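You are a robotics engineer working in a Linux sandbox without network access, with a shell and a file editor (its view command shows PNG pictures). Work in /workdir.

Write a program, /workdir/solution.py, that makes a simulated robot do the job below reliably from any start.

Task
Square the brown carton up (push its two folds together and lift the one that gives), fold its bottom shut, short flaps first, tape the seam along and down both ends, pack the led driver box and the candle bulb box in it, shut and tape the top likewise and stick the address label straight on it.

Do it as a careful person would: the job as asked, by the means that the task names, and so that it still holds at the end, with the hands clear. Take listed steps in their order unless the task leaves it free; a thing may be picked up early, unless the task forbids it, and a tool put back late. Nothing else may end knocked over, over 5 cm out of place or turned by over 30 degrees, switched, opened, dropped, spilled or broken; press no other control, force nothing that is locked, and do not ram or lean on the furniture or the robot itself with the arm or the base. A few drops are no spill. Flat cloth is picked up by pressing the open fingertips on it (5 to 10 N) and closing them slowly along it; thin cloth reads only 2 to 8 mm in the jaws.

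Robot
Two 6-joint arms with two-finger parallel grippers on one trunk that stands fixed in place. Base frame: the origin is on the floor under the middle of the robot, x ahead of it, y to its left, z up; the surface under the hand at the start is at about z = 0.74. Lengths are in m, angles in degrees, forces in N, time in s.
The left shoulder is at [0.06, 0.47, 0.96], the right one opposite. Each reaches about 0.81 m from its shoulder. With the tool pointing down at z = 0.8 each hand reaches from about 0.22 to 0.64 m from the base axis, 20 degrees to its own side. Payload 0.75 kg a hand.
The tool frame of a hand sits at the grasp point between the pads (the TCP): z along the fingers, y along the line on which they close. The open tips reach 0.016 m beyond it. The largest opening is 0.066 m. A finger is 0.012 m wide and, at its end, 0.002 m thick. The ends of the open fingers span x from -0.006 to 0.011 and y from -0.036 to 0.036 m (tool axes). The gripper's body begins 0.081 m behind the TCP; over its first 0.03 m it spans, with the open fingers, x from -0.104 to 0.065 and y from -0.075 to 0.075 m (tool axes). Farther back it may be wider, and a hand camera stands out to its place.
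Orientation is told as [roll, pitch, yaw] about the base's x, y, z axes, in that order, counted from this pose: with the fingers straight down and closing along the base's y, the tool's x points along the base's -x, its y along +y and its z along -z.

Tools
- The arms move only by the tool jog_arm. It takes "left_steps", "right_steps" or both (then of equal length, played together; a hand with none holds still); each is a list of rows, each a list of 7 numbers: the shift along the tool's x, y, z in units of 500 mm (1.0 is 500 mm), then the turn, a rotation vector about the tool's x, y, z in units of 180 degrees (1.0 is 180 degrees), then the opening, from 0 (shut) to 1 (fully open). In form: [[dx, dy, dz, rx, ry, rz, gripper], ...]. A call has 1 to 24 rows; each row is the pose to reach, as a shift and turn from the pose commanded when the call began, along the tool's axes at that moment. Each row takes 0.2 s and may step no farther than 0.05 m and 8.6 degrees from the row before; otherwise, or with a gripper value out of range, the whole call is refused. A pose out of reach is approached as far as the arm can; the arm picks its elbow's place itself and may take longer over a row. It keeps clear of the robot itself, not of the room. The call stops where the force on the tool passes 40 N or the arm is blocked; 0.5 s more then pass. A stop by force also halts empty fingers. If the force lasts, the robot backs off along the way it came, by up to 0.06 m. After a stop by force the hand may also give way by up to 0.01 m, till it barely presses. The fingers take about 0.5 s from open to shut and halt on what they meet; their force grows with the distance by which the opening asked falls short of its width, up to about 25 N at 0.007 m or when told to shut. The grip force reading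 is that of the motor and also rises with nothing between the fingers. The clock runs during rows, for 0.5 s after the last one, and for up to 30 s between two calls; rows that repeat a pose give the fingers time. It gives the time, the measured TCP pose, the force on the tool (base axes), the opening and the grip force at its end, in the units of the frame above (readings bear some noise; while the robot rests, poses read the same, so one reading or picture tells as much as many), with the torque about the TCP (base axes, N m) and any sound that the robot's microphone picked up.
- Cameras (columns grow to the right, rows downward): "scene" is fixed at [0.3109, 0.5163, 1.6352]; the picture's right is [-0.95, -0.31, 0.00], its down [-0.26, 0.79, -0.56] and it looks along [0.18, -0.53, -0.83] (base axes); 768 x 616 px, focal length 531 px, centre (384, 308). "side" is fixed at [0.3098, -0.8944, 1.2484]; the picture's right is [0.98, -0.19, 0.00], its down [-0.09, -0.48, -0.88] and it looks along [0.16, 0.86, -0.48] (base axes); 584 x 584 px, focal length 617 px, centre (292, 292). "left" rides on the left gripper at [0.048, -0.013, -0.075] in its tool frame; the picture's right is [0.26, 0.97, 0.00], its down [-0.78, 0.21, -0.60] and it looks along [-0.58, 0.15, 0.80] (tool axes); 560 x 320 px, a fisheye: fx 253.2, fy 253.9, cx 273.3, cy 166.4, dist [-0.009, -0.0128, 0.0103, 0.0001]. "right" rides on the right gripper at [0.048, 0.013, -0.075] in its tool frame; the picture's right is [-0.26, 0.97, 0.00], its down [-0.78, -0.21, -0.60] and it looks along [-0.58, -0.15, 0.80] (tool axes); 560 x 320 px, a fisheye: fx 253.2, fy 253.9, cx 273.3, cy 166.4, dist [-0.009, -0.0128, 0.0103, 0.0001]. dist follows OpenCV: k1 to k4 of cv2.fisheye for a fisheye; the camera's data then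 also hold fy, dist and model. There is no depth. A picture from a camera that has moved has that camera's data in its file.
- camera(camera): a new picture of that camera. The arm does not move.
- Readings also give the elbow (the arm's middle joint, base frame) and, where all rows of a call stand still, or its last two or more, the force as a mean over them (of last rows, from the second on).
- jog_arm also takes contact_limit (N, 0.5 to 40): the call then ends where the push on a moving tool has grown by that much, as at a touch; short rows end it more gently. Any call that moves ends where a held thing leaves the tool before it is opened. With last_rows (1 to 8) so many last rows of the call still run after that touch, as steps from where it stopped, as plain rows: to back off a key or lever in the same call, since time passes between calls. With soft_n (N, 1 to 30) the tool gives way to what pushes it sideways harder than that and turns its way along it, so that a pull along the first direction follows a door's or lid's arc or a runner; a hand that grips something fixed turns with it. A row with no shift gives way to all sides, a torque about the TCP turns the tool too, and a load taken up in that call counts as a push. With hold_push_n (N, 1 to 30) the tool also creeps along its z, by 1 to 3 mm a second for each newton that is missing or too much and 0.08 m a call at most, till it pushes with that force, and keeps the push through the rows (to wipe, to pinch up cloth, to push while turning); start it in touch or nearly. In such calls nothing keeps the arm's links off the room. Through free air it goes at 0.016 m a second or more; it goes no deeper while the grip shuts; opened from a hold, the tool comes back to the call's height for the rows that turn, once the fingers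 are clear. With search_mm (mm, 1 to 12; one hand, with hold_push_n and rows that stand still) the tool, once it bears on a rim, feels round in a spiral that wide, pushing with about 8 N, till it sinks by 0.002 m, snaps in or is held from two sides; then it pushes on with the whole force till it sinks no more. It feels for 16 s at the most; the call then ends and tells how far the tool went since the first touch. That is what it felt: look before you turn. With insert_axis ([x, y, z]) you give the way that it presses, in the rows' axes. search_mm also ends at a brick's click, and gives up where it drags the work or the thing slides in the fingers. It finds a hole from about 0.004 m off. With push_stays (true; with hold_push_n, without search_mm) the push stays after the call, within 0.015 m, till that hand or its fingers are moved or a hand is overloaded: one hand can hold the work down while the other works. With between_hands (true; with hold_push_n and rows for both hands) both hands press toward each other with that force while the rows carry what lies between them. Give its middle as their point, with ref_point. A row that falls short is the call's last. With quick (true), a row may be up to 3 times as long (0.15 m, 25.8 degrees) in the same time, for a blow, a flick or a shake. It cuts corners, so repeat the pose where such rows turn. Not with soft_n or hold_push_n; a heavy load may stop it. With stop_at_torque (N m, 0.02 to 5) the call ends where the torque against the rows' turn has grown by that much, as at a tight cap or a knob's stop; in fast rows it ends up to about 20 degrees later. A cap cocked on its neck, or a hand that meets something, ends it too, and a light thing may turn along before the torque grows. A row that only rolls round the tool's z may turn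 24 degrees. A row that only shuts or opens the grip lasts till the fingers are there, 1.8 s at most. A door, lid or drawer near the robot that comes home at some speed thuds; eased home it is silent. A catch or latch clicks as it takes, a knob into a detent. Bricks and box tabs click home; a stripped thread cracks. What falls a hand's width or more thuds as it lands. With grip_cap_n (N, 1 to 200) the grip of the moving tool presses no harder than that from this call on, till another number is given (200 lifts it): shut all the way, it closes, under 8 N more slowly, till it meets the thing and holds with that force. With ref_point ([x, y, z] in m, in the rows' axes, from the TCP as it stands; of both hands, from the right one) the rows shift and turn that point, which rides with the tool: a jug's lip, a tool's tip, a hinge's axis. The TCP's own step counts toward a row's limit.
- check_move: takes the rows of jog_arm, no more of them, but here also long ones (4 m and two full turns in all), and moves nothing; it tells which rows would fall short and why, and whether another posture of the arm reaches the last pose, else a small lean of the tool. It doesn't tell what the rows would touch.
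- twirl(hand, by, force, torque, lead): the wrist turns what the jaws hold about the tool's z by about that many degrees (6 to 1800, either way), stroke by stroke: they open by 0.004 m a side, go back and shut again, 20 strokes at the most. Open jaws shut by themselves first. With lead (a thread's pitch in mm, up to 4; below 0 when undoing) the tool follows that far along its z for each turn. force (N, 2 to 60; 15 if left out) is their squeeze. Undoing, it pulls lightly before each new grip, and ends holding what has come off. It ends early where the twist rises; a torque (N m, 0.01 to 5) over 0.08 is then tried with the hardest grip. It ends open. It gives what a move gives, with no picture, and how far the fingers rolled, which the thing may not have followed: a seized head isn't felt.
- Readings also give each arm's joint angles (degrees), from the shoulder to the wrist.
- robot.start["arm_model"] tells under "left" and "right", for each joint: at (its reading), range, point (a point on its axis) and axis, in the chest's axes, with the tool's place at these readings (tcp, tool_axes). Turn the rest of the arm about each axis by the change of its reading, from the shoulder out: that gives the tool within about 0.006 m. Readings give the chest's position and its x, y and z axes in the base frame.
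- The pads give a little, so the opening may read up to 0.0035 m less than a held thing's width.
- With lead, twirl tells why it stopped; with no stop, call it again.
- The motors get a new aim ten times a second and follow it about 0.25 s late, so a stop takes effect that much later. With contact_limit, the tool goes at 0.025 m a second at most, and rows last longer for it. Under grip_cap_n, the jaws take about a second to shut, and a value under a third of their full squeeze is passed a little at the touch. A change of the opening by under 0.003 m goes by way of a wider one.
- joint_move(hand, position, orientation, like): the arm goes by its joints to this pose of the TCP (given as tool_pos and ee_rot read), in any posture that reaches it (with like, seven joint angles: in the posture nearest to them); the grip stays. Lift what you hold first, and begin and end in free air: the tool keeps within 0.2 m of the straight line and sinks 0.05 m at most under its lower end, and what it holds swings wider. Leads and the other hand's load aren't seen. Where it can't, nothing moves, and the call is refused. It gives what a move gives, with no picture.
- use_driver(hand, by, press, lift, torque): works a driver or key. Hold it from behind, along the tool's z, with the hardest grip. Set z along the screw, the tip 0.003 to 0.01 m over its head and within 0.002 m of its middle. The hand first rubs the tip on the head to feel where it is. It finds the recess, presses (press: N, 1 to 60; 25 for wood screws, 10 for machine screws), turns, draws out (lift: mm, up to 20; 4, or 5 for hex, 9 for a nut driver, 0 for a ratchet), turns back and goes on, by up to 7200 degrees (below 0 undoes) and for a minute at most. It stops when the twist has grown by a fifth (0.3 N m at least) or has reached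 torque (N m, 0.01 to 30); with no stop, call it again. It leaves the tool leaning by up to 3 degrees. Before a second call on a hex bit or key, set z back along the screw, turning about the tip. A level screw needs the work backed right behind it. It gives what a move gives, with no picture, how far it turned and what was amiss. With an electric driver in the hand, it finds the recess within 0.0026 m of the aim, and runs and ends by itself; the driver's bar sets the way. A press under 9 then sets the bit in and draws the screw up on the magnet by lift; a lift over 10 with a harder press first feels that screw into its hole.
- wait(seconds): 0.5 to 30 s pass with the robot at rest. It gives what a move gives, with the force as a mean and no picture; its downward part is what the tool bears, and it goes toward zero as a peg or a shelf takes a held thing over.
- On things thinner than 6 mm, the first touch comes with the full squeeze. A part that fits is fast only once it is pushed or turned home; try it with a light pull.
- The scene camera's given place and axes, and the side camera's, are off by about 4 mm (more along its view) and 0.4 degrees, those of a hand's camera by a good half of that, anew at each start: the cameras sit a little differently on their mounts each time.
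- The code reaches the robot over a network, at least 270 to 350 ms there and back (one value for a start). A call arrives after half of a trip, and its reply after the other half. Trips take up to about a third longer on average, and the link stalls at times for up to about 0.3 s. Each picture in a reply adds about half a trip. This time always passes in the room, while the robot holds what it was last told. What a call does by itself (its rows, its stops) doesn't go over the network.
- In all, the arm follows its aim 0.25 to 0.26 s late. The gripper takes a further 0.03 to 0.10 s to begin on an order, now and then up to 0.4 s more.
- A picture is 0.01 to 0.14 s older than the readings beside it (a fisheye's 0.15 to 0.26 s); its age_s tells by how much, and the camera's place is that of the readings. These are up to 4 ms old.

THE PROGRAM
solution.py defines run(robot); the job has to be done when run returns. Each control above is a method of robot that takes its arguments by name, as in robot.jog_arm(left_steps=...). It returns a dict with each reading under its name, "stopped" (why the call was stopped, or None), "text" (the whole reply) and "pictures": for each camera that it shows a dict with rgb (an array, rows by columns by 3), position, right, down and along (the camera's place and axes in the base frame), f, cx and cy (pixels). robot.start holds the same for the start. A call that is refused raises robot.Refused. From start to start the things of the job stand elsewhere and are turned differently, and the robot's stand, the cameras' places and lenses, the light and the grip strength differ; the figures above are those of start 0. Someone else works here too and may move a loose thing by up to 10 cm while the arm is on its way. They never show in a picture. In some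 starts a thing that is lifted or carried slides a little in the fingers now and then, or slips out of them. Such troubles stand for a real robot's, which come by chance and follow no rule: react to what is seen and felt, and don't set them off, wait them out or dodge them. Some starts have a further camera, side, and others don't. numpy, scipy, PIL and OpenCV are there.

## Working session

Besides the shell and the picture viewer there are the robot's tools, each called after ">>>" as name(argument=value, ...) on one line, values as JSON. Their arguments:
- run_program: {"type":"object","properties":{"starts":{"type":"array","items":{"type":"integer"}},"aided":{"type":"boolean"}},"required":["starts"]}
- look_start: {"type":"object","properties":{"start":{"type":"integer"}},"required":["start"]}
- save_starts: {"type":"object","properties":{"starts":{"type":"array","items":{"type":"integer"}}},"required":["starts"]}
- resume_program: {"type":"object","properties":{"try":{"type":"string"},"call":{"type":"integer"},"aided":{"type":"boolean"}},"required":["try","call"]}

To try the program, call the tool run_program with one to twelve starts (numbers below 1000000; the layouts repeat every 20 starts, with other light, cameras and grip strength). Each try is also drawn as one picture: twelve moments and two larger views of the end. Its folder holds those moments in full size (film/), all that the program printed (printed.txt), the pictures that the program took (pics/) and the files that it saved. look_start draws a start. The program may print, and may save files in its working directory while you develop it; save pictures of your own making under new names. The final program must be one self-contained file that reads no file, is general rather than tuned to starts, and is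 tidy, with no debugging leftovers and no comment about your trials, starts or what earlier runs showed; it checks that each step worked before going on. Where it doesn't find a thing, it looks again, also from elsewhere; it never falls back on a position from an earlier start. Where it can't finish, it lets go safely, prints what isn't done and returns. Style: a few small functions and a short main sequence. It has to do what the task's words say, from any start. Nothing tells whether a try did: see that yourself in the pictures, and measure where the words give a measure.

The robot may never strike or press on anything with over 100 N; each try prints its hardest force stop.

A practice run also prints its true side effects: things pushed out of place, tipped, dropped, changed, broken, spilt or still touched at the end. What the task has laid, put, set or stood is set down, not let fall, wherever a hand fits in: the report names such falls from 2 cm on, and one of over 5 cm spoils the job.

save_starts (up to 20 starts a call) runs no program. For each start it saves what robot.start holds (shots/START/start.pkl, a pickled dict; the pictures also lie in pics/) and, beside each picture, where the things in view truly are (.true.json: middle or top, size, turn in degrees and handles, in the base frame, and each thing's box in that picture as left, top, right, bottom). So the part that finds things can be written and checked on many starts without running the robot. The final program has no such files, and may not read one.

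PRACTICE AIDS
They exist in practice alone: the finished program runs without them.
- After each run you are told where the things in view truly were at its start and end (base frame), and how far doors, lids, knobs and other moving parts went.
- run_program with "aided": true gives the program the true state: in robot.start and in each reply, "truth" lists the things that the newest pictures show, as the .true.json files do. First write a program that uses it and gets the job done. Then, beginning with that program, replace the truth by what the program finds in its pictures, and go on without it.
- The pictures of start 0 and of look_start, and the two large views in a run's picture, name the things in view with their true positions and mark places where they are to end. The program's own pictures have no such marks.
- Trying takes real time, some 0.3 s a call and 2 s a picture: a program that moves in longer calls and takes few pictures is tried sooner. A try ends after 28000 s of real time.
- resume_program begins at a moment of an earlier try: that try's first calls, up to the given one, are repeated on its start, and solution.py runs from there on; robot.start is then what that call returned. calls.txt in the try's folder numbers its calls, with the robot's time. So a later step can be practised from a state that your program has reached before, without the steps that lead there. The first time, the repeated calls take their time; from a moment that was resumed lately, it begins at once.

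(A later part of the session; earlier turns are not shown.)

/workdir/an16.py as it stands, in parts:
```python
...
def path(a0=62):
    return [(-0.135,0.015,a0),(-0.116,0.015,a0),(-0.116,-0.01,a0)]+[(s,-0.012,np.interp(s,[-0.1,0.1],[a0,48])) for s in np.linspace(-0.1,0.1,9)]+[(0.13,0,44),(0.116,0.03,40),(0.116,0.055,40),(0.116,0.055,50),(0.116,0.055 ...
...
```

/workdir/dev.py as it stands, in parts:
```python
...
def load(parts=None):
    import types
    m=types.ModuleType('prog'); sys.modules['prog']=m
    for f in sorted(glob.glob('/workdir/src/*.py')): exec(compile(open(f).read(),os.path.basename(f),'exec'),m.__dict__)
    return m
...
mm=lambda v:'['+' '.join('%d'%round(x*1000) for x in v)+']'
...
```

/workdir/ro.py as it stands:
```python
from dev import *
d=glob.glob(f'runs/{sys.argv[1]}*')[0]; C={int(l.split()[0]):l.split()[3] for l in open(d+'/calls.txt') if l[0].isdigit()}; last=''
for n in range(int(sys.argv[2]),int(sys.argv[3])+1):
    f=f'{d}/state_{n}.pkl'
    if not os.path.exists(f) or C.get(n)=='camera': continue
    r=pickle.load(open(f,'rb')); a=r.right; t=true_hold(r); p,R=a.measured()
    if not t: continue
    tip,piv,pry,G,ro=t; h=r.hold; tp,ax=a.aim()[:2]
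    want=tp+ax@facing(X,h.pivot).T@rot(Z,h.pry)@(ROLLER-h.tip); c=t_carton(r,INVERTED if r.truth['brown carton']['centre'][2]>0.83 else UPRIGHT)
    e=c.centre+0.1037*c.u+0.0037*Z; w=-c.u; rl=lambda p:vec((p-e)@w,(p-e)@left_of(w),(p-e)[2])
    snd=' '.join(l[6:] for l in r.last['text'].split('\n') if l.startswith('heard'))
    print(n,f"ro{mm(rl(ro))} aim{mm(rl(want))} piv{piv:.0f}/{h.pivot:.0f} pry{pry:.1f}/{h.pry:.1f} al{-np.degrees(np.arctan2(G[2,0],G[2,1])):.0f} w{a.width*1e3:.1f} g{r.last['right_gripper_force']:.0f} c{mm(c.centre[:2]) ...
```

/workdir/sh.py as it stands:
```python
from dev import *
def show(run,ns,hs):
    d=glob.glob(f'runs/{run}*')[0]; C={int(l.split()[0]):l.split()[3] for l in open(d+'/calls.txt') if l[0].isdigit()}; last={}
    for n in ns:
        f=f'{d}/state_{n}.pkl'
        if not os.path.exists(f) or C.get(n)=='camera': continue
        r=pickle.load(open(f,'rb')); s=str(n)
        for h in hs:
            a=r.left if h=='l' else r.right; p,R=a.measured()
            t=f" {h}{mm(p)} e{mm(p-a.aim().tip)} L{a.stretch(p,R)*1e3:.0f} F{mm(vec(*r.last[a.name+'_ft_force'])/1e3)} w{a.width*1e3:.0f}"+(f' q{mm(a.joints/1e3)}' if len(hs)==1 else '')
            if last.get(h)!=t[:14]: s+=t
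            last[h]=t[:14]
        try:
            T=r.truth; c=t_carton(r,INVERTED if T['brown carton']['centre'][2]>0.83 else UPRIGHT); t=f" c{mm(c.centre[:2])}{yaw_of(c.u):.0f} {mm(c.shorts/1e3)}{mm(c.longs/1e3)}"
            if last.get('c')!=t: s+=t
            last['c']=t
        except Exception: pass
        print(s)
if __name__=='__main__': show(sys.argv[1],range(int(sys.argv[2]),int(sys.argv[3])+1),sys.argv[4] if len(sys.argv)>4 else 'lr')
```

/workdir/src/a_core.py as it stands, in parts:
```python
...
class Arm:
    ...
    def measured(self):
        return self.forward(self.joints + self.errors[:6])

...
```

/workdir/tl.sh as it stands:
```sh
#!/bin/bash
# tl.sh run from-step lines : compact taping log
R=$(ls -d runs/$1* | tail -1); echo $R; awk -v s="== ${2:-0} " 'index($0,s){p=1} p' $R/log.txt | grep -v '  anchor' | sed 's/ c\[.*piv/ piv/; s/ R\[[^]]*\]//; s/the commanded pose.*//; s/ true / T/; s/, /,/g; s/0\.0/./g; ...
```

```bash
cd /workdir && ./tl.sh 087_start12 4 70; ./tl.sh 087_start1/ 5 40 2>/dev/null | head -5;  awk 'index($0,"== 5 "){p=1} index($0,"== 9 "){p=0} p' runs/087_start1/log.txt | grep -v anchor | cut -c1-150
```

```text
runs/087_start12
[147] == 4 look at it closely  t=399
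[173] see carton fit 0.90 T[413,50,-91] err [-6,-2,0]
[173] calibrate fit 0.97 T[413,50,-91] err [-2,-1,0]
[173] == 5 square it up  t=479
[176] see carton fit 0.60 T[414,120,-91,2] err [-4,-2,2] ang [2]
[179] see carton fit 0.61 T[414,120,-91,2] err [-3,-3,2] ang [2]
[184] see carton fit 0.90 T[414,120,-91,2] err [-3,-3,1] ang [4]
[189] see carton fit 0.68 T[413,50,-91] err [-4,-2,0]
[203] see carton fit 0.70 T[414,120,-91,30] err [4,-3,-2] ang [31]
[206] see carton fit 0.69 T[417,118,-92,30] err [-2,-2,0] ang [31]
[211] see carton fit 0.84 T[417,118,-92,30] err [-6,-4,2] ang [34]
[227] see carton fit 0.74 T[422,109,-92,82] err [1,0,0] ang [80]
[230] see carton fit 0.61 T[422,109,-92,82] err [1,2,0] ang [78]
[235] see carton fit 0.93 T[422,109,-92,82] err [2,-4,0] ang [81]
[235] == 6 stand it bottom up  t=645
[240] see carton fit 0.58 T[422,109,-92,82] err [1,1,0] ang [80]
[243] see carton fit 0.67 T[422,109,-92,82] err [0,2,1] ang [78]
[248] see carton fit 0.90 T[422,109,-92,82] err [3,-3,0] ang [81]
[257] == 7 fold the short bottom flaps  t=715
[260] see carton fit 0.34 T[347,29,-88,-24,0,0,0,1] err [38,-50,-89] ang [-1,13,-2,7,14]
[263] see carton fit 0.35 T[347,29,-88,-24,0,0,0,1] err [32,-37,-89] ang [0,7,18,6,3]
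[268] see carton fit 0.21 T[347,29,-88,-24,0,0,0,1] err [520,62,-13] ang [-2,0,0,0,0]
[273] see carton fit 0.38 T[347,29,-88,-24,0,0,0,1] err [35,-45,88] ang [2,9,7,4,14]
[278] see carton fit 0.43 T[347,29,-88,-24,0,0,0,1] err [32,59,-89] ang [-5,2,9,16,3]
[283] see carton fit 0.34 T[347,29,-88,-24,0,0,0,1] err [37,-46,-90] ang [0,12,9,8,17]
fold the short bottom flaps: the carton is not to be seen as it should be
[292] see carton fit 0.32 T[347,29,-88,-24,0,0,0,1] err [37,-50,-89] ang [0,14,10,8,14]
[295] see carton fit 0.37 T[347,29,-88,-24,0,0,0,1] err [32,-38,-88] ang [-1,6,19,-2,0]
[300] see carton fit 0.24 T[347,29,-88,-24,0,0,0,1] err [514,77,9] ang [2,0,0,0,0]
[305] see carton fit 0.40 T[347,29,-88,-24,0,0,0,1] err [51,-46,-90] ang [0,-4,19,-14,13]
[310] see carton fit 0.44 T[347,29,-88,-24,0,0,0,1] err [33,59,-90] ang [-5,2,10,16,2]
[315] see carton fit 0.35 T[347,29,-88,-24,0,0,0,1] err [36,-47,-88] ang [-1,13,9,4,16]
fold the short bottom flaps: the carton is not to be seen as it should be
[324] see carton fit 0.33 T[347,29,-88,-24,0,0,0,1] err [37,-50,-89] ang [0,13,10,-9,14]
[327] see carton fit 0.36 T[347,29,-88,-24,0,0,0,1] err [32,-35,88] ang [2,7,18,9,1]
[332] see carton fit 0.22 T[347,29,-88,-24,0,0,0,1] err [512,80,12] ang [2,0,0,0,0]
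[337] see carton fit 0.38 T[347,29,-88,-24,0,0,0,1] err [51,-46,-90] ang [0,-3,19,3,13]
[342] see carton fit 0.43 T[347,29,-88,-24,0,0,0,1] err [33,59,-90] ang [-5,2,10,16,3]
[347] see carton fit 0.35 T[347,29,-88,-24,0,0,0,1] err [36,-47,-89] ang [0,12,9,5,16]
fold the short bottom flaps: the carton is not to be seen as it should be
FAILED fold the short bottom flaps
runs/087_start1/state_99.pkl
[150] == 5 square it up  t=418
[153] see carton fit 0.65 true [384, 118, -93, 2] err [-3, 0, 1] ang [5]
[156] see carton fit 0.73 true [384, 118, -93, 2] err [-2, 0, 1] ang [4]
[161] see carton fit 0.91 true [384, 118, -93, 2] err [-2, -1, 1] ang [4]
[166] see carton fit 0.88 true [381, 48, -93] err [-3, -2, 0]
[180] see carton fit 0.83 true [390, 116, -93, 32] err [0, -3, -1] ang [33]
[195] see carton fit 0.90 true [393, 186, -96, 42] err [0, -2, -1] ang [42]
[210] see carton fit 0.80 true [396, 181, -97, 81] err [-1, -4, -1] ang [81]
[210] == 6 stand it bottom up  t=577
[213] see carton fit 0.80 true [396, 181, -97, 81] err [-1, -3, -1] ang [82]
[220] == 7 fold the short bottom flaps  t=601
[223] see carton fit 0.89 true [364, 22, -92, 0, 0, 0, 0, 1] err [-2, -3, -2] ang [2, 3, 1, 3, 2]
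[226] see carton fit 0.92 true [364, 22, -92, 0, 0, 0, 0, 1] err [-1, -2, 2] ang [2, 1, 2, -1, 2]
fold the short bottom flaps: the left hand cannot reach there
[235] see carton fit 0.90 true [364, 22, -92, 0, 0, 0, 0, 1] err [0, -4, -1] ang [2, 1, 1, 1, 1]
[244] == 8 fold the long bottom flaps  t=647
[248] see carton fit 0.74 true [347, -32, -19, -3, 104, 104, 0, -1] err [2, -4, 2] ang [-2, 100, 99, 0, 3]
[251] see carton fit 0.86 true [347, -32, -19, -3, 104, 104, 0, -1] err [0, -4, 1] ang [-2, 100, 100, -1, 4]
```

View /workdir/runs/087_start12/film.png

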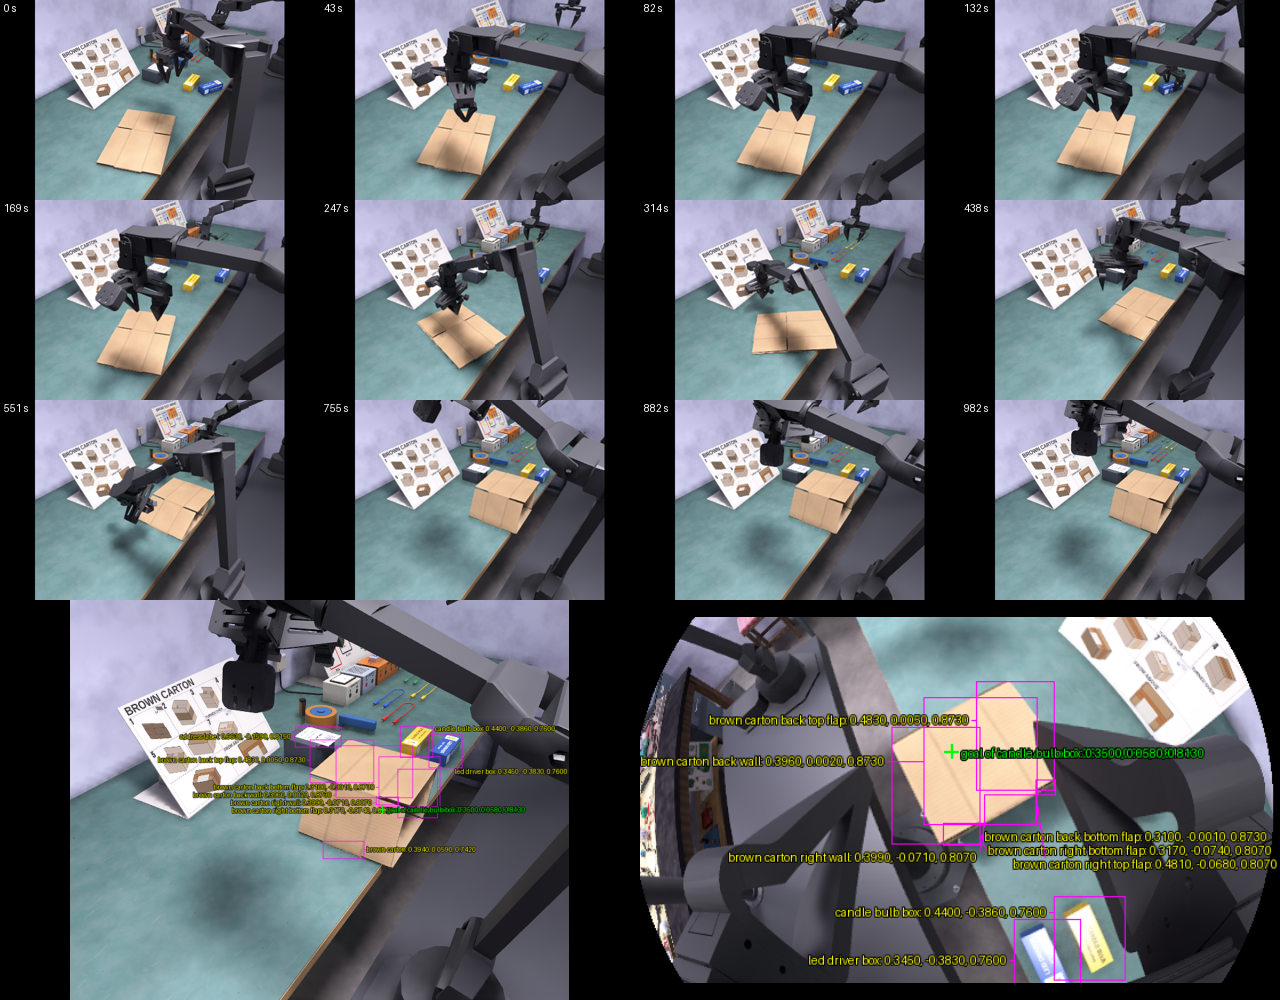

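```bash
cd /workdir && python3 sh.py 087_start12 248 258 lr; python3 sh.py 087_start7 212 223 lr | tail -8; grep -h "see carton" runs/087_start*/log.txt | awk '{print $5}' | sort -n | awk '{a[NR]=$1} END{for(i=1;i<=NR;i+=8) printf a[i]" "; print ""}'; for s in 7 3 15 18 1 12; do awk 'index($0,"== 5 "){p=1} index($0,"== 7 "){p=0} p' runs/087_start$s/log.txt | grep see | awk '{printf $5"/"$10$NF" "}'; echo; done
```

```text
251 l[427 230 934] e[-1 1 1] L390 F[-7 1 1] w50 r[420 -42 934] e[-1 -1 1] L447 F[-7 -4 2] w50 c[470 97]-92 [0 0][0 0]
252 l[427 231 814] e[-1 2 1] L377 F[-4 1 2] w50 r[421 -44 813] e[1 -4 0] L435 F[-6 -6 4] w50
253 l[422 186 816] e[-6 -13 4] L386 F[-7 4 2] w50 r[410 3 819] e[-12 13 7] L458 F[-7 -7 3] w50 c[464 83]-94 [0 0][0 0]
254 l[397 115 898] e[-8 -9 3] L375 F[3 1 3] w50 r[394 -74 896] e[-11 10 1] L391 F[2 0 0] w50 c[442 32]-87 [0 0][0 0]
255 l[400 113 868] e[-5 -11 7] L385 F[-4 4 7] w50 r[399 -77 866] e[-6 7 5] L398 F[-5 -6 4] w50 c[445 34]-88 [0 0][0 0]
256 l[405 151 862] e[0 1 1] L373 F[6 -3 -7] w50 r[405 -111 862] e[0 -1 1] L387 F[6 4 -7] w50 c[444 32]-88 [0 0][0 0]
257 l[405 201 991] e[0 1 0] L411 F[-1 0 -5] w50 r[405 -161 992] e[0 -1 1] L420 F[0 0 -5] w50
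258 l[372 297 1165] e[-1 -1 -2] L443 F[1 1 -5] w66 r[372 -87 1164] e[-1 1 -2] L498 F[8 5 5] w66
216 l[412 221 935] e[-1 0 2] L399 F[-7 0 1] w50 r[372 -46 932] e[0 -1 -1] L391 F[0 0 3] w50
217 l[412 221 814] e[0 -1 1] L387 F[-4 1 3] w50 r[372 -46 814] e[1 0 1] L379 F[-4 -3 3] w50
218 l[418 201 817] e[10 11 4] L390 F[-5 18 7] w50 r[380 -16 819] e[4 0 7] L404 F[-10 -23 9] w50 c[450 87]-98 [0 0][0 0]
219 l[367 127 894] e[2 3 -1] L337 F[4 8 -5] w50 r[368 -83 900] e[3 1 5] L357 F[2 -6 4] w50 c[364 20]-92 [0 0][0 1]
220 l[369 126 861] e[4 2 0] L347 F[-5 11 3] w50 r[372 -84 867] e[7 0 6] L367 F[-4 -11 7] w50 c[368 18]-91 [0 0][0 1]
221 l[366 150 863] e[1 0 2] L338 F[5 -2 -7] w50 r[364 -110 861] e[-1 0 0] L351 F[4 2 -8] w50 c[362 19]-90 [0 0][0 1]
222 l[364 200 993] e[-1 0 2] L373 F[0 -1 -5] w50 r[366 -159 991] e[1 1 0] L384 F[1 2 -4] w50
223 l[340 292 1165] e[-2 1 -2] L424 F[0 1 -4] w66 r[343 -96 1164] e[1 -1 -2] L479 F[6 5 4] w66
0.21 0.35 0.43 0.61 0.73 0.77 0.80 0.82 0.83 0.85 0.86 0.87 0.88 0.88 0.89 0.90 0.90 0.92 0.94 0.96 0.97 0.98 0.98 1.00 1.00 1.00 
0.58/2][4] 0.54/2][4] 0.85/2][4] 0.83/err0] 0.76/31][33] 0.80/82][82] 0.83/82][82] 
0.81/2][4] 0.98/err0] 0.77/32][34] 0.90/81][81] 0.87/81][81] 
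0.82/2][4] 0.92/err1] 0.78/35][36] 0.88/81][81] 0.87/81][81] 
0.89/2][4] 0.96/err0] 0.81/36][38] 0.90/81][81] 0.89/81][81] 
0.65/2][5] 0.73/2][4] 0.91/2][4] 0.88/err0] 0.83/32][33] 0.90/42][42] 0.80/81][81] 0.80/81][82] 
0.60/2][2] 0.61/2][2] 0.90/2][4] 0.68/err0] 0.70/30][31] 0.69/30][31] 0.84/30][34] 0.74/82][80] 0.61/82][78] 0.93/82][81] 0.58/82][80] 0.67/82][78] 0.90/82][81] 
```

```bash
cd /workdir && cat sh.py | head -30; cat > t.py <<'E'
from dev import *
for s in (7,3,15,18,1,12):
    fs=sorted(glob.glob(f'runs/087_start{s}/state_*.pkl'),key=lambda f:int(f.split('_')[-1][:-4]))
    r=pickle.load(open(fs[-1],'rb'))
    print(s,[a.errors.round(1).tolist() for a in r.arms])
for n in (252,253,254):
    r=pickle.load(open(f'runs/087_start12/state_{n}.pkl','rb'))
    print(n,[(mm(a.reading[0]),mm(a.measured()[0]),a.joints.round()) for a in r.arms]); print({k:(v.get('centre'),v.get('now')) for k,v in r.tr.items() if 'wall' in k})
E
python3 t.py; ls runs/087_start12/film runs/087_start12/pics | tr '\n' ' ' | cut -c1-1500
```

```text
from dev import *
def show(run,ns,hs):
    d=glob.glob(f'runs/{run}*')[0]; C={int(l.split()[0]):l.split()[3] for l in open(d+'/calls.txt') if l[0].isdigit()}; last={}
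    for n in ns:
        f=f'{d}/state_{n}.pkl'
        if not os.path.exists(f) or C.get(n)=='camera': continue
        r=pickle.load(open(f,'rb')); s=str(n)
        for h in hs:
            a=r.left if h=='l' else r.right; p,R=a.measured()
            t=f" {h}{mm(p)} e{mm(p-a.aim().tip)} L{a.stretch(p,R)*1e3:.0f} F{mm(vec(*r.last[a.name+'_ft_force'])/1e3)} w{a.width*1e3:.0f}"+(f' q{mm(a.joints/1e3)}' if len(hs)==1 else '')
            if last.get(h)!=t[:14]: s+=t
            last[h]=t[:14]
        try:
            T=r.truth; c=t_carton(r,INVERTED if T['brown carton']['centre'][2]>0.83 else UPRIGHT); t=f" c{mm(c.centre[:2])}{yaw_of(c.u):.0f} {mm(c.shorts/1e3)}{mm(c.longs/1e3)}"
            if last.get('c')!=t: s+=t
            last['c']=t
        except Exception: pass
        print(s)
if __name__=='__main__': show(sys.argv[1],range(int(sys.argv[2]),int(sys.argv[3])+1),sys.argv[4] if len(sys.argv)>4 else 'lr')
7 [[0.1, 0.2, -0.4, -1.3, 1.9, -3.1, 0.3, -1.6, 4.1, 0.1, 0.1, 0.0], [-0.3, -0.1, 0.2, 1.3, -0.4, -3.2, 1.1, -2.6, -3.7, 0.2, 0.1, 0.0]]
3 [[0.4, -0.1, 0.1, 0.2, -1.3, 0.5, -0.1, 0.6, -2.8, 0.0, -0.0, -0.0], [0.2, 0.2, 0.1, -0.9, -0.5, 2.9, -0.6, -0.7, 4.9, 0.1, 0.0, 0.0]]
15 [[-0.7, -0.1, 0.1, 2.4, -0.3, -1.7, -0.7, 1.7, -4.5, 0.0, -0.1, -0.0], [0.4, 0.1, -0.3, -2.1, 1.4, 2.1, 0.3, -0.6, 1.9, 0.1, 0.0, 0.0]]
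18 [[-1.0, -0.0, 0.0, 2.3, 0.0, -2.1, 0.3, -0.7, -2.4, 0.2, -0.0, 0.0], [-1.6, -0.0, -0.2, 4.2, 0.7, 3.8, 0.9, 0.8, -1.8, -0.1, 0.1, 0.0]]
1 [[-0.4, 0.1, -0.2, 0.1, 1.3, 0.9, 0.2, -0.6, 1.1, 0.1, 0.0, -0.0], [0.2, -0.0, 0.6, -0.7, -0.8, -3.2, -0.3, 0.3, -0.9, -0.1, -0.1, -0.0]]
12 [[1.0, 0.3, -0.4, -3.6, 1.2, -1.5, -0.7, 1.8, 5.0, -0.1, 0.1, -0.0], [1.0, -0.2, 0.3, -2.0, -1.2, 2.3, -0.2, -0.5, -4.9, -0.0, -0.0, 0.0]]
252 [('[440 236 818]', '[427 231 814]', array([  9.,  31., 115.,  78.,  56.,  43.])), ('[430 -47 818]', '[421 -44 813]', array([34., 38., 99., 90., 42., 53.]))]
{'brown carton left wall': ([0.425, 0.201, 0.813], 81.5), 'brown carton right wall': ([0.417, -0.003, 0.813], 81.5), 'brown carton back wall': ([0.421, 0.089, 0.884], 98.5)}
253 [('[436 190 821]', '[422 186 816]', array([ 15.,  32., 113.,  82.,  54.,  45.])), ('[418 1 825]', '[410 3 819]', array([39., 41., 93., 89., 40., 58.]))]
{'brown carton left wall': ([0.423, 0.182, 0.809], 45.2), 'brown carton right wall': ([0.408, -0.01, 0.873], 45.2), 'brown carton back wall': ([0.412, 0.057, 0.906], 134.8)}
254 [('[416 122 901]', '[397 115 898]', array([ 21.,  37., 115., 112.,  80., 117.])), ('[406 -79 904]', '[394 -74 896]', array([ 27.,  39., 111., 115.,  78., 115.]))]
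{'brown carton right wall': ([0.399, -0.063, 0.893], 52.4), 'brown carton left wall': ([0.389, 0.123, 0.812], 52.4), 'brown carton back wall': ([0.395, 0.014, 0.922], 127.6)}
runs/087_start12/film: 00_0s.png 01_43s.png 02_82s.png 03_132s.png 04_169s.png 05_247s.png 06_314s.png 07_438s.png 08_551s.png 09_755s.png 10_882s.png 11_982s.png  runs/087_start12/pics: 000_left.json 000_left.png 000_right.json 000_right.png 000_scene.json 000_scene.png 000_side.json 000_side.png 006_left.json 006_left.png 009_left.json 009_left.png 013_left.json 013_left.png 015_left.json 015_left.png 019_left.json 019_left.png 028_right.json 028_right.png 032_right.json 032_right.png 034_right.json 034_right.png 038_right.json 038_right.png 046_right.json 046_right.png 048_right.json 048_right.png 051_right.json 051_right.png 053_right.json 053_right.png 056_right.json 056_right.png 058_right.json 058_right.png 063_right.json 063_right.png 079_right.json 079_right.png 081_right.json 081_right.png 086_right.json 086_right.png 099_left.json 099_left.png 108_left.json 108_left.png 116_left.json 116_left.png 126_left.json 126_left.png 136_left.json 136_left.png 144_left.json 144_left.png 154_left.json 154_left.png 162_left.json 162_left.png 170_left.json 170_left.png 179_left.json 179_left.png 181_left.json 181_left.png 185_left.json 185_left.png 189_left.json 189_left.png 191_left.json 191_left.png 194_left.json 194_left.png 199_right.json 199_right.png 202_right.json 202_right.png 204_right.json 204_right.png 208_right.json 208_right.png 212_left.json 212_left.png 213_right.json 213_right.png 215_left.json 215_left.png 216_right.json 216_right.png 221_left.json 221_left.png 
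```

```bash
cd /workdir && ./tl.sh 087_start18 9 40; python3 ro.py 087_start18 232 275
```

```text
runs/087_start18
[220] == 9 tape the bottom  t=574
[224] see carton fit 0.95 T[348,-32,-24,-3,112,112,46,46] err [2,1,0] ang [-2,95,95,43,41]
[233] see tape g fit 0.91 T[761,-328,21] err [-1,-3,0]
[237] confirm fit 0.92 T[761,-328,21] err [-3,-2,0]
[243] hold 0.84 [-42,-19,40,-1,-2] e[-1 -3 -5] w21.8 piv39 pry. al90 ro[711 -361 991] tip[-44 -16 -17]
[247] hold 0.60 [-41,-20,40,-1,-2] e[1 0 -5] w21.8 piv39 pry-0.7 al69 ro[-23 1 23] tip[-43 -18 -20]
 rip
 rip
 rip
 rip
[261] hold 0.45 [-48,-18,45,4,-10] e[-7 0 -8] w24.8 piv42 pry8.6 al50 ro[37 16 10] tip[-47 -20 -21]
 snap
tape the bottom: the tape has torn off on the top
[285] see carton fit 0.88 T[348,-33,-23,-3,110,109,91,91] err [2,1,-1] ang [-2,95,95,73,71]
[294] see tape g fit 0.91 T[769,-324,21] err [-1,-4,0]
[298] confirm fit 0.92 T[769,-324,21] err [-2,-2,0]
[304] hold 0.82 [-44,-19,40,-1,-2] e[-2 -2 -6] w21.8 piv40 pry-0.4 al92 ro[-362 155 79] tip[-47 -16 -18]
[308] hold 0.69 [-41,-21,40,-2,-3] e[1 -1 -7] w21.8 piv39 pry-0.6 al69 ro[-23 1 23] tip[-43 -18 -21]
 rip
 rip
 rip
 rip
[322] hold 0.47 [-48,-20,45,3,-11] e[-5 -1 -7] w24.8 piv42 pry8.1 al50 ro[36 13 10] tip[-48 -19 -22]
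 snap,rip
 rip
 rip
 rip
 snap
tape the bottom: the tape has torn off on the top
[346] see carton fit 0.90 T[348,-33,-24,-3,109,109,91,91] err [2,1,0] ang [-2,95,95,65,72]
[355] see tape g fit 0.88 T[772,-322,22] err [0,-4,0]
[359] confirm fit 0.93 T[772,-322,22] err [-2,-2,0]
[365] hold 0.81 [-43,-21,41,-1,-2] e[-1 -2 -6] w21.8 piv40 pry-0.5 al91 ro[-360 149 82] tip[-46 -17 -19]
[369] hold 0.63 [-43,-21,40,-2,-2] e[1 0 -6] w21.8 piv40 pry-0.7 al69 ro[-24 0 22] tip[-44 -17 -22]
 rip
 rip
 rip
 rip
[383] hold 0.45 [-49,-20,46,4,-9] e[-5 -1 -8] w24.7 piv43 pry9.1 al49 ro[35 15 12] tip[-48 -19 -22]
 snapTraceback (most recent call last):
  File "/workdir/ro.py", line 9, in <module>
    want=tp+ax@facing(X,h.pivot).T@rot(Z,h.pry)@(ROLLER-h.tip); c=t_carton(r,INVERTED if r.truth['brown carton']['centre'][2]>0.83 else UPRIGHT)
                        ^^^^^^^
AttributeError: 'NoneType' object has no attribute 'pivot'
```

View /workdir/runs/087_start18/film.png

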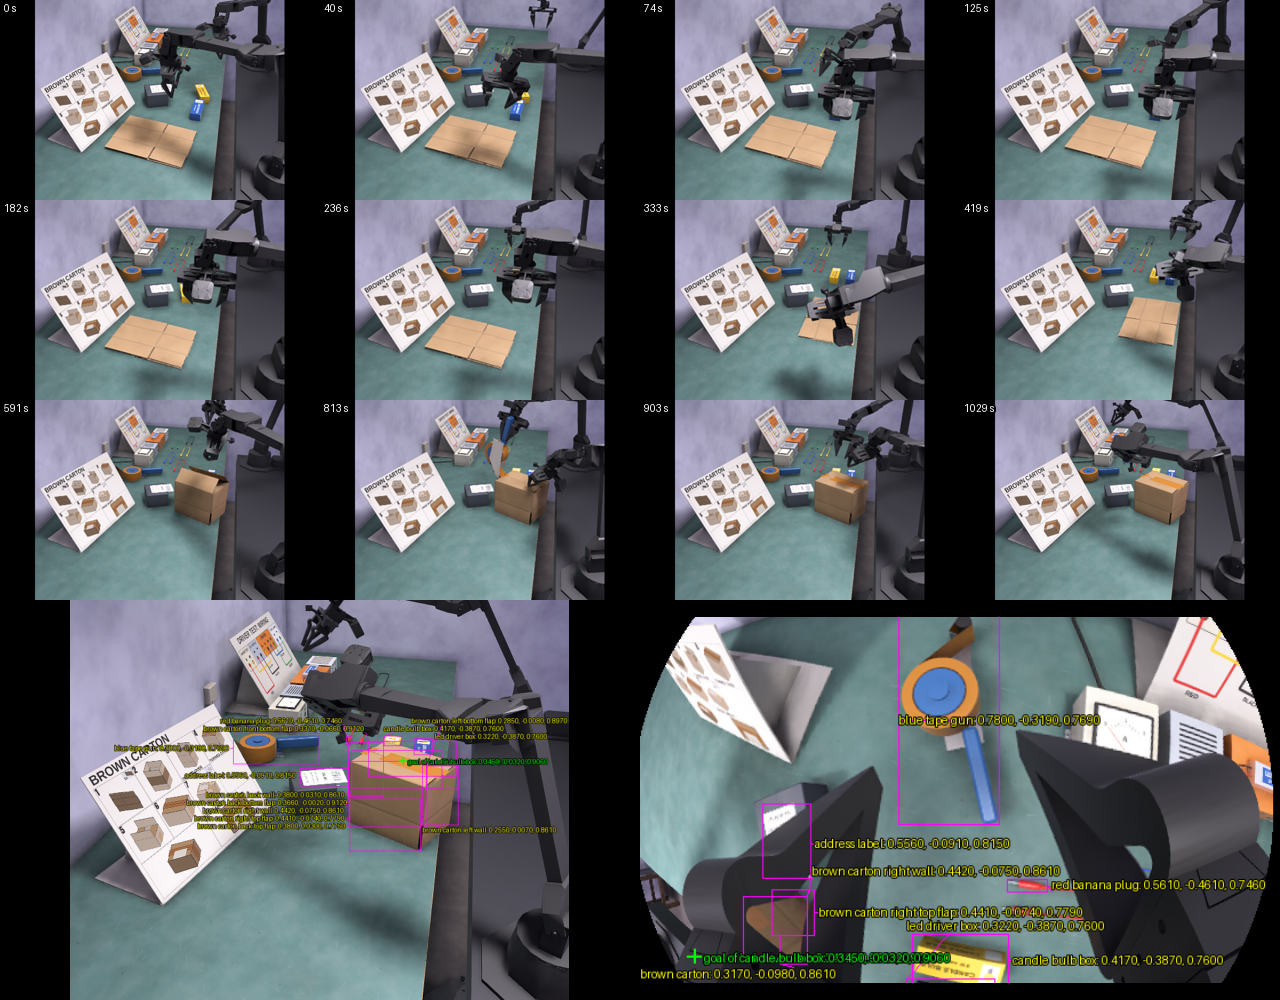

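```bash
cd /workdir && cat ro.py; python3 ro.py 087_start18 246 266; grep -h "hold " runs/087_start*/log.txt | sed 's/ c\[.*piv/ piv/; s/ R\[[^]]*\]//' | cut -c1-120 | awk 'NR%3==0 || 1' | grep -E 'al(4|5)[0-9]' ; for s in 7 3 15 18 1; do python3 - <<E
import pickle,glob,sys
sys.path.insert(0,'/workdir')
from dev import *
l=[x for x in open('runs/087_start$s/log.txt') if ' hold ' in x][0]; n=int(l[1:l.index(']')])
r=pickle.load(open(f'runs/087_start$s/state_{n}.pkl','rb')); print($s,r.last['right_gripper_force'])
E
done
```

```text
from dev import *
d=glob.glob(f'runs/{sys.argv[1]}*')[0]; C={int(l.split()[0]):l.split()[3] for l in open(d+'/calls.txt') if l[0].isdigit()}; last=''
for n in range(int(sys.argv[2]),int(sys.argv[3])+1):
    f=f'{d}/state_{n}.pkl'
    if not os.path.exists(f) or C.get(n)=='camera': continue
    r=pickle.load(open(f,'rb')); a=r.right; t=true_hold(r); p,R=a.measured()
    if not t: continue
    tip,piv,pry,G,ro=t; h=r.hold; tp,ax=a.aim()[:2]
    want=tp+ax@facing(X,h.pivot).T@rot(Z,h.pry)@(ROLLER-h.tip); c=t_carton(r,INVERTED if r.truth['brown carton']['centre'][2]>0.83 else UPRIGHT)
    e=c.centre+0.1037*c.u+0.0037*Z; w=-c.u; rl=lambda p:vec((p-e)@w,(p-e)@left_of(w),(p-e)[2])
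    snd=' '.join(l[6:] for l in r.last['text'].split('\n') if l.startswith('heard'))
    print(n,f"ro{mm(rl(ro))} aim{mm(rl(want))} piv{piv:.0f}/{h.pivot:.0f} pry{pry:.1f}/{h.pry:.1f} al{-np.degrees(np.arctan2(G[2,0],G[2,1])):.0f} w{a.width*1e3:.1f} g{r.last['right_gripper_force']:.0f} c{mm(c.centre[:2])}{yaw_of(c.u):.0f} L{mm(c.longs/1e3)}{snd}")
246 ro[-24 -5 23] aim[-26 -6 30] piv39/40 pry-0.7/0.0 al69 w21.8 g20 c[347 -36]-23 L[91 91]
248 ro[-21 -8 -44] aim[-23 -6 -41] piv38/40 pry-0.7/0.0 al77 w21.8 g20 c[347 -36]-23 L[91 91]
249 ro[-11 0 -50] aim[-13 -6 -41] piv39/40 pry3.3/2.0 al76 w22.6 g20 c[347 -36]-23 L[91 91] rip
250 ro[-13 -5 -43] aim[-13 -6 -42] piv39/40 pry5.6/4.5 al76 w23.1 g21 c[347 -36]-23 L[91 91]
251 ro[-11 -7 -28] aim[-13 -6 -26] piv39/40 pry5.1/6.0 al77 w23.1 g21 c[347 -36]-23 L[91 91] rip
252 ro[-12 -4 -8] aim[-13 -6 -6] piv40/40 pry5.2/6.0 al77 w23.1 g21 c[347 -36]-23 L[91 91] rip
253 ro[-10 -6 -1] aim[-12 -6 7] piv39/40 pry5.1/5.0 al73 w23.0 g21 c[347 -36]-23 L[91 91]
254 ro[-3 -3 7] aim[5 -6 14] piv39/40 pry2.6/1.5 al59 w22.3 g21 c[347 -36]-23 L[91 91]
255 ro[-6 3 3] aim[13 -6 13] piv39/40 pry5.0/1.5 al54 w23.0 g21 c[347 -36]-23 L[91 91] rip
256 ro[34 9 10] aim[49 -6 12] piv42/40 pry8.6/4.5 al49 w24.8 g21 c[347 -36]-23 L[91 91]
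257 ro[34 10 11] aim[41 -5 17] piv42/40 pry8.8/7.5 al49 w24.8 g21 c[348 -35]-24 L[91 91]
259 ro[35 13 10] aim[41 -4 17] piv43/40 pry8.5/7.5 al50 w24.8 g21 c[348 -34]-23 L[91 91]
260 ro[37 12 10] aim[41 -4 17] piv42/40 pry8.6/7.5 al50 w24.8 g22 c[348 -34]-23 L[91 91]
262 ro[97 8 10] aim[99 -4 12] piv42/40 pry8.4/7.5 al50 w24.8 g21 c[348 -34]-23 L[91 91]
263 ro[149 8 10] aim[149 -4 12] piv43/40 pry8.3/9.5 al48 w24.8 g21 c[348 -34]-23 L[91 91] snap
264 ro[181 8 11] aim[182 -4 12] piv42/40 pry9.2/9.0 al45 w24.8 g21 c[347 -34]-23 L[91 91]
265 ro[213 2 89] aim[180 -4 113] piv40/40 pry-1.3/10.0 al56 w21.8 g21 c[348 -34]-23 L[91 91]
266 ro[208 84 86] aim[180 76 113] piv40/40 pry-1.2/10.0 al56 w21.8 g21 c[348 -34]-23 L[91 91]
[294] hold 0.57 [-45, -11, 37, 6, 0] e[-7 -1 -3] w22.5 piv36 pry4.6 al54 roller[54 1 10] tip[-44 -16 -10]
[480] hold 0.54 [-46, -13, 36, 3, -1] e[-5 -1 -2] w22.2 piv36 pry3.0 al54 roller[53 2 9] tip[-45 -16 -11]
[280] hold 0.66 [-43, -16, 40, 4, 0] e[-4 3 -1] w22.3 piv40 pry3.6 al54 roller[50 2 10] tip[-44 -19 -17]
[486] hold 0.54 [-41, -16, 40, 2, 0] e[-3 -1 -1] w22.0 piv40 pry0.9 al55 roller[53 5 9] tip[-42 -18 -18]
[261] hold 0.45 [-48, -18, 45, 4, -10] e[-7 0 -8] w24.8 piv42 pry8.6 al50 roller[37 16 10] tip[-47 -20 -21]
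[322] hold 0.47 [-48, -20, 45, 3, -11] e[-5 -1 -7] w24.8 piv42 pry8.1 al50 roller[36 13 10] tip[-48 -19 -22]
[383] hold 0.45 [-49, -20, 46, 4, -9] e[-5 -1 -8] w24.7 piv43 pry9.1 al49 roller[35 15 12] tip[-48 -19 -22]
[238] hold 0.53 [-42, -15, 38, 2, 0] e[-4 2 -1] w21.8 piv38 pry1.5 al56 roller[58 -3 10] tip[-40 -18 -17]
[422] hold 0.52 [-41, -16, 38, 1, -1] e[-6 -2 0] w21.8 piv38 pry0.7 al58 roller[66 2 10] tip[-40 -17 -17]
[289] hold 0.75 [-43, -16, 40, 2, 0] e[-4 -2 0] w22.0 piv39 pry2.6 al56 roller[56 1 10] tip[-42 -17 -17]
[475] hold 0.71 [-45, -19, 41, 1, -1] e[-2 0 0] w21.7 piv40 pry1.4 al57 roller[57 -1 10] tip[-45 -17 -19]
7 32.9
3 32.6
15 28.3
18 21.0
1 20.2
```

```bash
cd /workdir && cat vis.py; cat > tp2.py <<'E'
import sys,glob,re,cv2,numpy as np,json
def inspect_pics(d):
    calls=[l.split() for l in open(d+'/calls.txt') if l[0].isdigit()]
    cams=[int(c[0]) for c in calls if c[3]=='camera']
    pics=sorted([f for f in glob.glob(d+'/pics/*.png') if not f.split('/')[-1].startswith('000')],key=lambda f:int(f.split('/')[-1].split('_')[0]))
    m=dict(zip(cams,pics)); out=[]
    for l in open(d+'/log.txt'):
        if '== 10 ' in l or '== 17 ' in l:
            n=int(l[1:l.index(']')]); out.append((n,m[n-1],m[n]))
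    return out
if __name__=='__main__':
    rows=[]
    for r in sys.argv[1:]:
        d=glob.glob(f'runs/{r}')[0]; ims=[cv2.imread(f)[30:290,110:450] for n,a,b in inspect_pics(d) for f in (a,b)]
        ims+=[np.zeros((260,340,3),np.uint8)]*(4-len(ims)); rows.append(np.hstack(ims[:4]))
    cv2.imwrite('v/a.png',np.vstack(rows))
E
python3 tp2.py 087_start7 087_start3 087_start15 087_start1
```

```text
from lib import *
import cv2
from PIL import Image
class Cam:
    def __init__(s,p):
        s.rgb=np.asarray(p['rgb']); s.p=np.array(p['position'],float)
        M=np.c_[p['right'],p['down'],p['along']]; U,_,V=np.linalg.svd(M); s.R=U@V
        s.f=A(p['f'],p.get('fy',p['f'])); s.c=A(p['cx'],p['cy']); s.k=np.array(p['dist']) if p.get('model')=='fisheye' else None
    def moved(s,x):
        import copy; c=copy.copy(s); c.p=s.p+x[:3]; c.R=Rot.from_rotvec(x[3:6]).as_matrix()@s.R; return c
    def proj(s,P):
        d=(np.asarray(P)-s.p)@s.R
        if s.k is None: return s.c+s.f*d[...,:2]/np.maximum(d[...,2:],1e-3)-0.5
        r=np.linalg.norm(d[...,:2],axis=-1,keepdims=True)+1e-12; t=np.arctan2(r,d[...,2:]); t2=np.minimum(t*t,2.0)
        return s.c+s.f*d[...,:2]/r*t*(1+t2*(s.k[0]+t2*(s.k[1]+t2*(s.k[2]+t2*s.k[3]))))-0.5
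    def ray(s,uv):
        m=(np.asarray(uv,float)+0.5-s.c)/s.f
        if s.k is None: d=np.concatenate([m,np.ones_like(m[...,:1])],-1)
        else:
            r=np.linalg.norm(m,axis=-1,keepdims=True)+1e-12; t=r.copy()
            for _ in range(6): t2=t*t; t=r/(1+t2*(s.k[0]+t2*(s.k[1]+t2*(s.k[2]+t2*s.k[3]))))
            d=np.concatenate([m/r*np.sin(t),np.cos(t)],-1)
        return (d/np.linalg.norm(d,axis=-1,keepdims=True))@s.R.T
    def onz(s,uv,z):
        d=s.ray(uv); return s.p+d*((z-s.p[2])/d[...,2:])
    def rect(s,o,ex,ey,w,h,res,img=None):
        a,b=np.meshgrid((np.arange(round(w/res))+.5)*res-w/2,h/2-(np.arange(round(h/res))+.5)*res)
        uv=s.proj(o+a[...,None]*ex+b[...,None]*ey).astype(np.float32)
        return cv2.remap(s.rgb if img is None else img,uv[...,0],uv[...,1],cv2.INTER_CUBIC)
def loadpic(f):
    p=json.load(open(f[:-4]+'.json')); p['rgb']=np.array(Image.open(f).convert('RGB')); return p
def tile(ims,cols,name='v/a.png'):
    h=max(i.shape[0] for i in ims); w=max(i.shape[1] for i in ims); n=-(-len(ims)//cols)
    W=np.zeros((h*n,w*cols,3),np.uint8)
    for k,i in enumerate(ims): W[k//cols*h:k//cols*h+i.shape[0],k%cols*w:k%cols*w+i.shape[1]]=i if i.ndim==3 else i[...,None]
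    Image.fromarray(W).save(name)
def flat_truth(T):
    c=T['brown carton']; a=np.radians(c['yaw']); u=A(np.cos(a),np.sin(a),0)
    return A(*c['centre'][:2],0.74)+0.07*u,u,np.cross(Z,u)
from scipy.ndimage import map_coordinates, gaussian_filter1d
def seg(a,b,n,m=0.008):
    a,b=A(*a),A(*b); L=np.linalg.norm(b-a); t=np.linspace(m,L-m,max(2,int(L/0.01)))/L
    return a+t[:,None]*(b-a),np.tile(A(*n),(len(t),1))
def flat_edges():
    E=[]
    for s in (1,-1):
        E+=[seg((-.167,s*.1185,.007),(-.032,s*.1185,.012),(0,s,0)),seg((-.026,s*.1212,.0125),(.168,s*.1212,.0125),(0,s,0)),
            seg((-.167,s*.05,.007),(-.167,s*.1185,.007),(-1,0,0)),seg((.168,s*.05,.0125),(.168,s*.121,.0125),(1,0,0)),
            seg((-.032,s*.05,.012),(-.032,s*.1185,.012),(1,0,0)),seg((-.026,s*.05,.0125),(-.026,s*.121,.0125),(-1,0,0))]
    E+=[seg((-.171,-.047,.007),(-.171,.047,.007),(-1,0,0)),seg((.171,-.047,.0125),(.171,.047,.0125),(1,0,0))]
    return np.vstack([e[0] for e in E]),np.vstack([e[1] for e in E])
def find_edges(cam,F,P,T,N,rng,valid=None,thr=4):
    uv=cam.proj(P); t=cam.proj(P+T*1e-3)-uv; n=t[:,::-1]*[1,-1]; n/=np.linalg.norm(n,axis=1,keepdims=True)+1e-12
    n*=np.sign(((cam.proj(P+N*1e-3)-uv)*n).sum(1))[:,None]
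    s=np.arange(-rng-2,rng+2.01,0.5); Q=uv[:,None]+s[None,:,None]*n[:,None]
    pr=map_coordinates(F,[Q[...,1],Q[...,0]],order=1,mode='nearest')
    g=-gaussian_filter1d(pr,1.6,axis=1,order=1)*2
    ok=map_coordinates(np.ones(F.shape,np.float32) if valid is None else valid.astype(np.float32),[Q[...,1],Q[...,0]],order=0,cval=0)>0.5
    g=g*ok; g[:,:4]=0; g[:,-4:]=0
    k=np.clip((g*(1-0.5*(s/(rng+2))**2)).argmax(1),1,len(s)-2); i=np.arange(len(P))
    a,b,c=g[i,k-1],g[i,k],g[i,k+1]; d=s[k]+0.5*np.clip(0.5*(a-c)/np.minimum(a-2*b+c,-1e-6),-1,1)
    return uv+d[:,None]*n,n,(b>thr)&(a>0)&(c>0)
```

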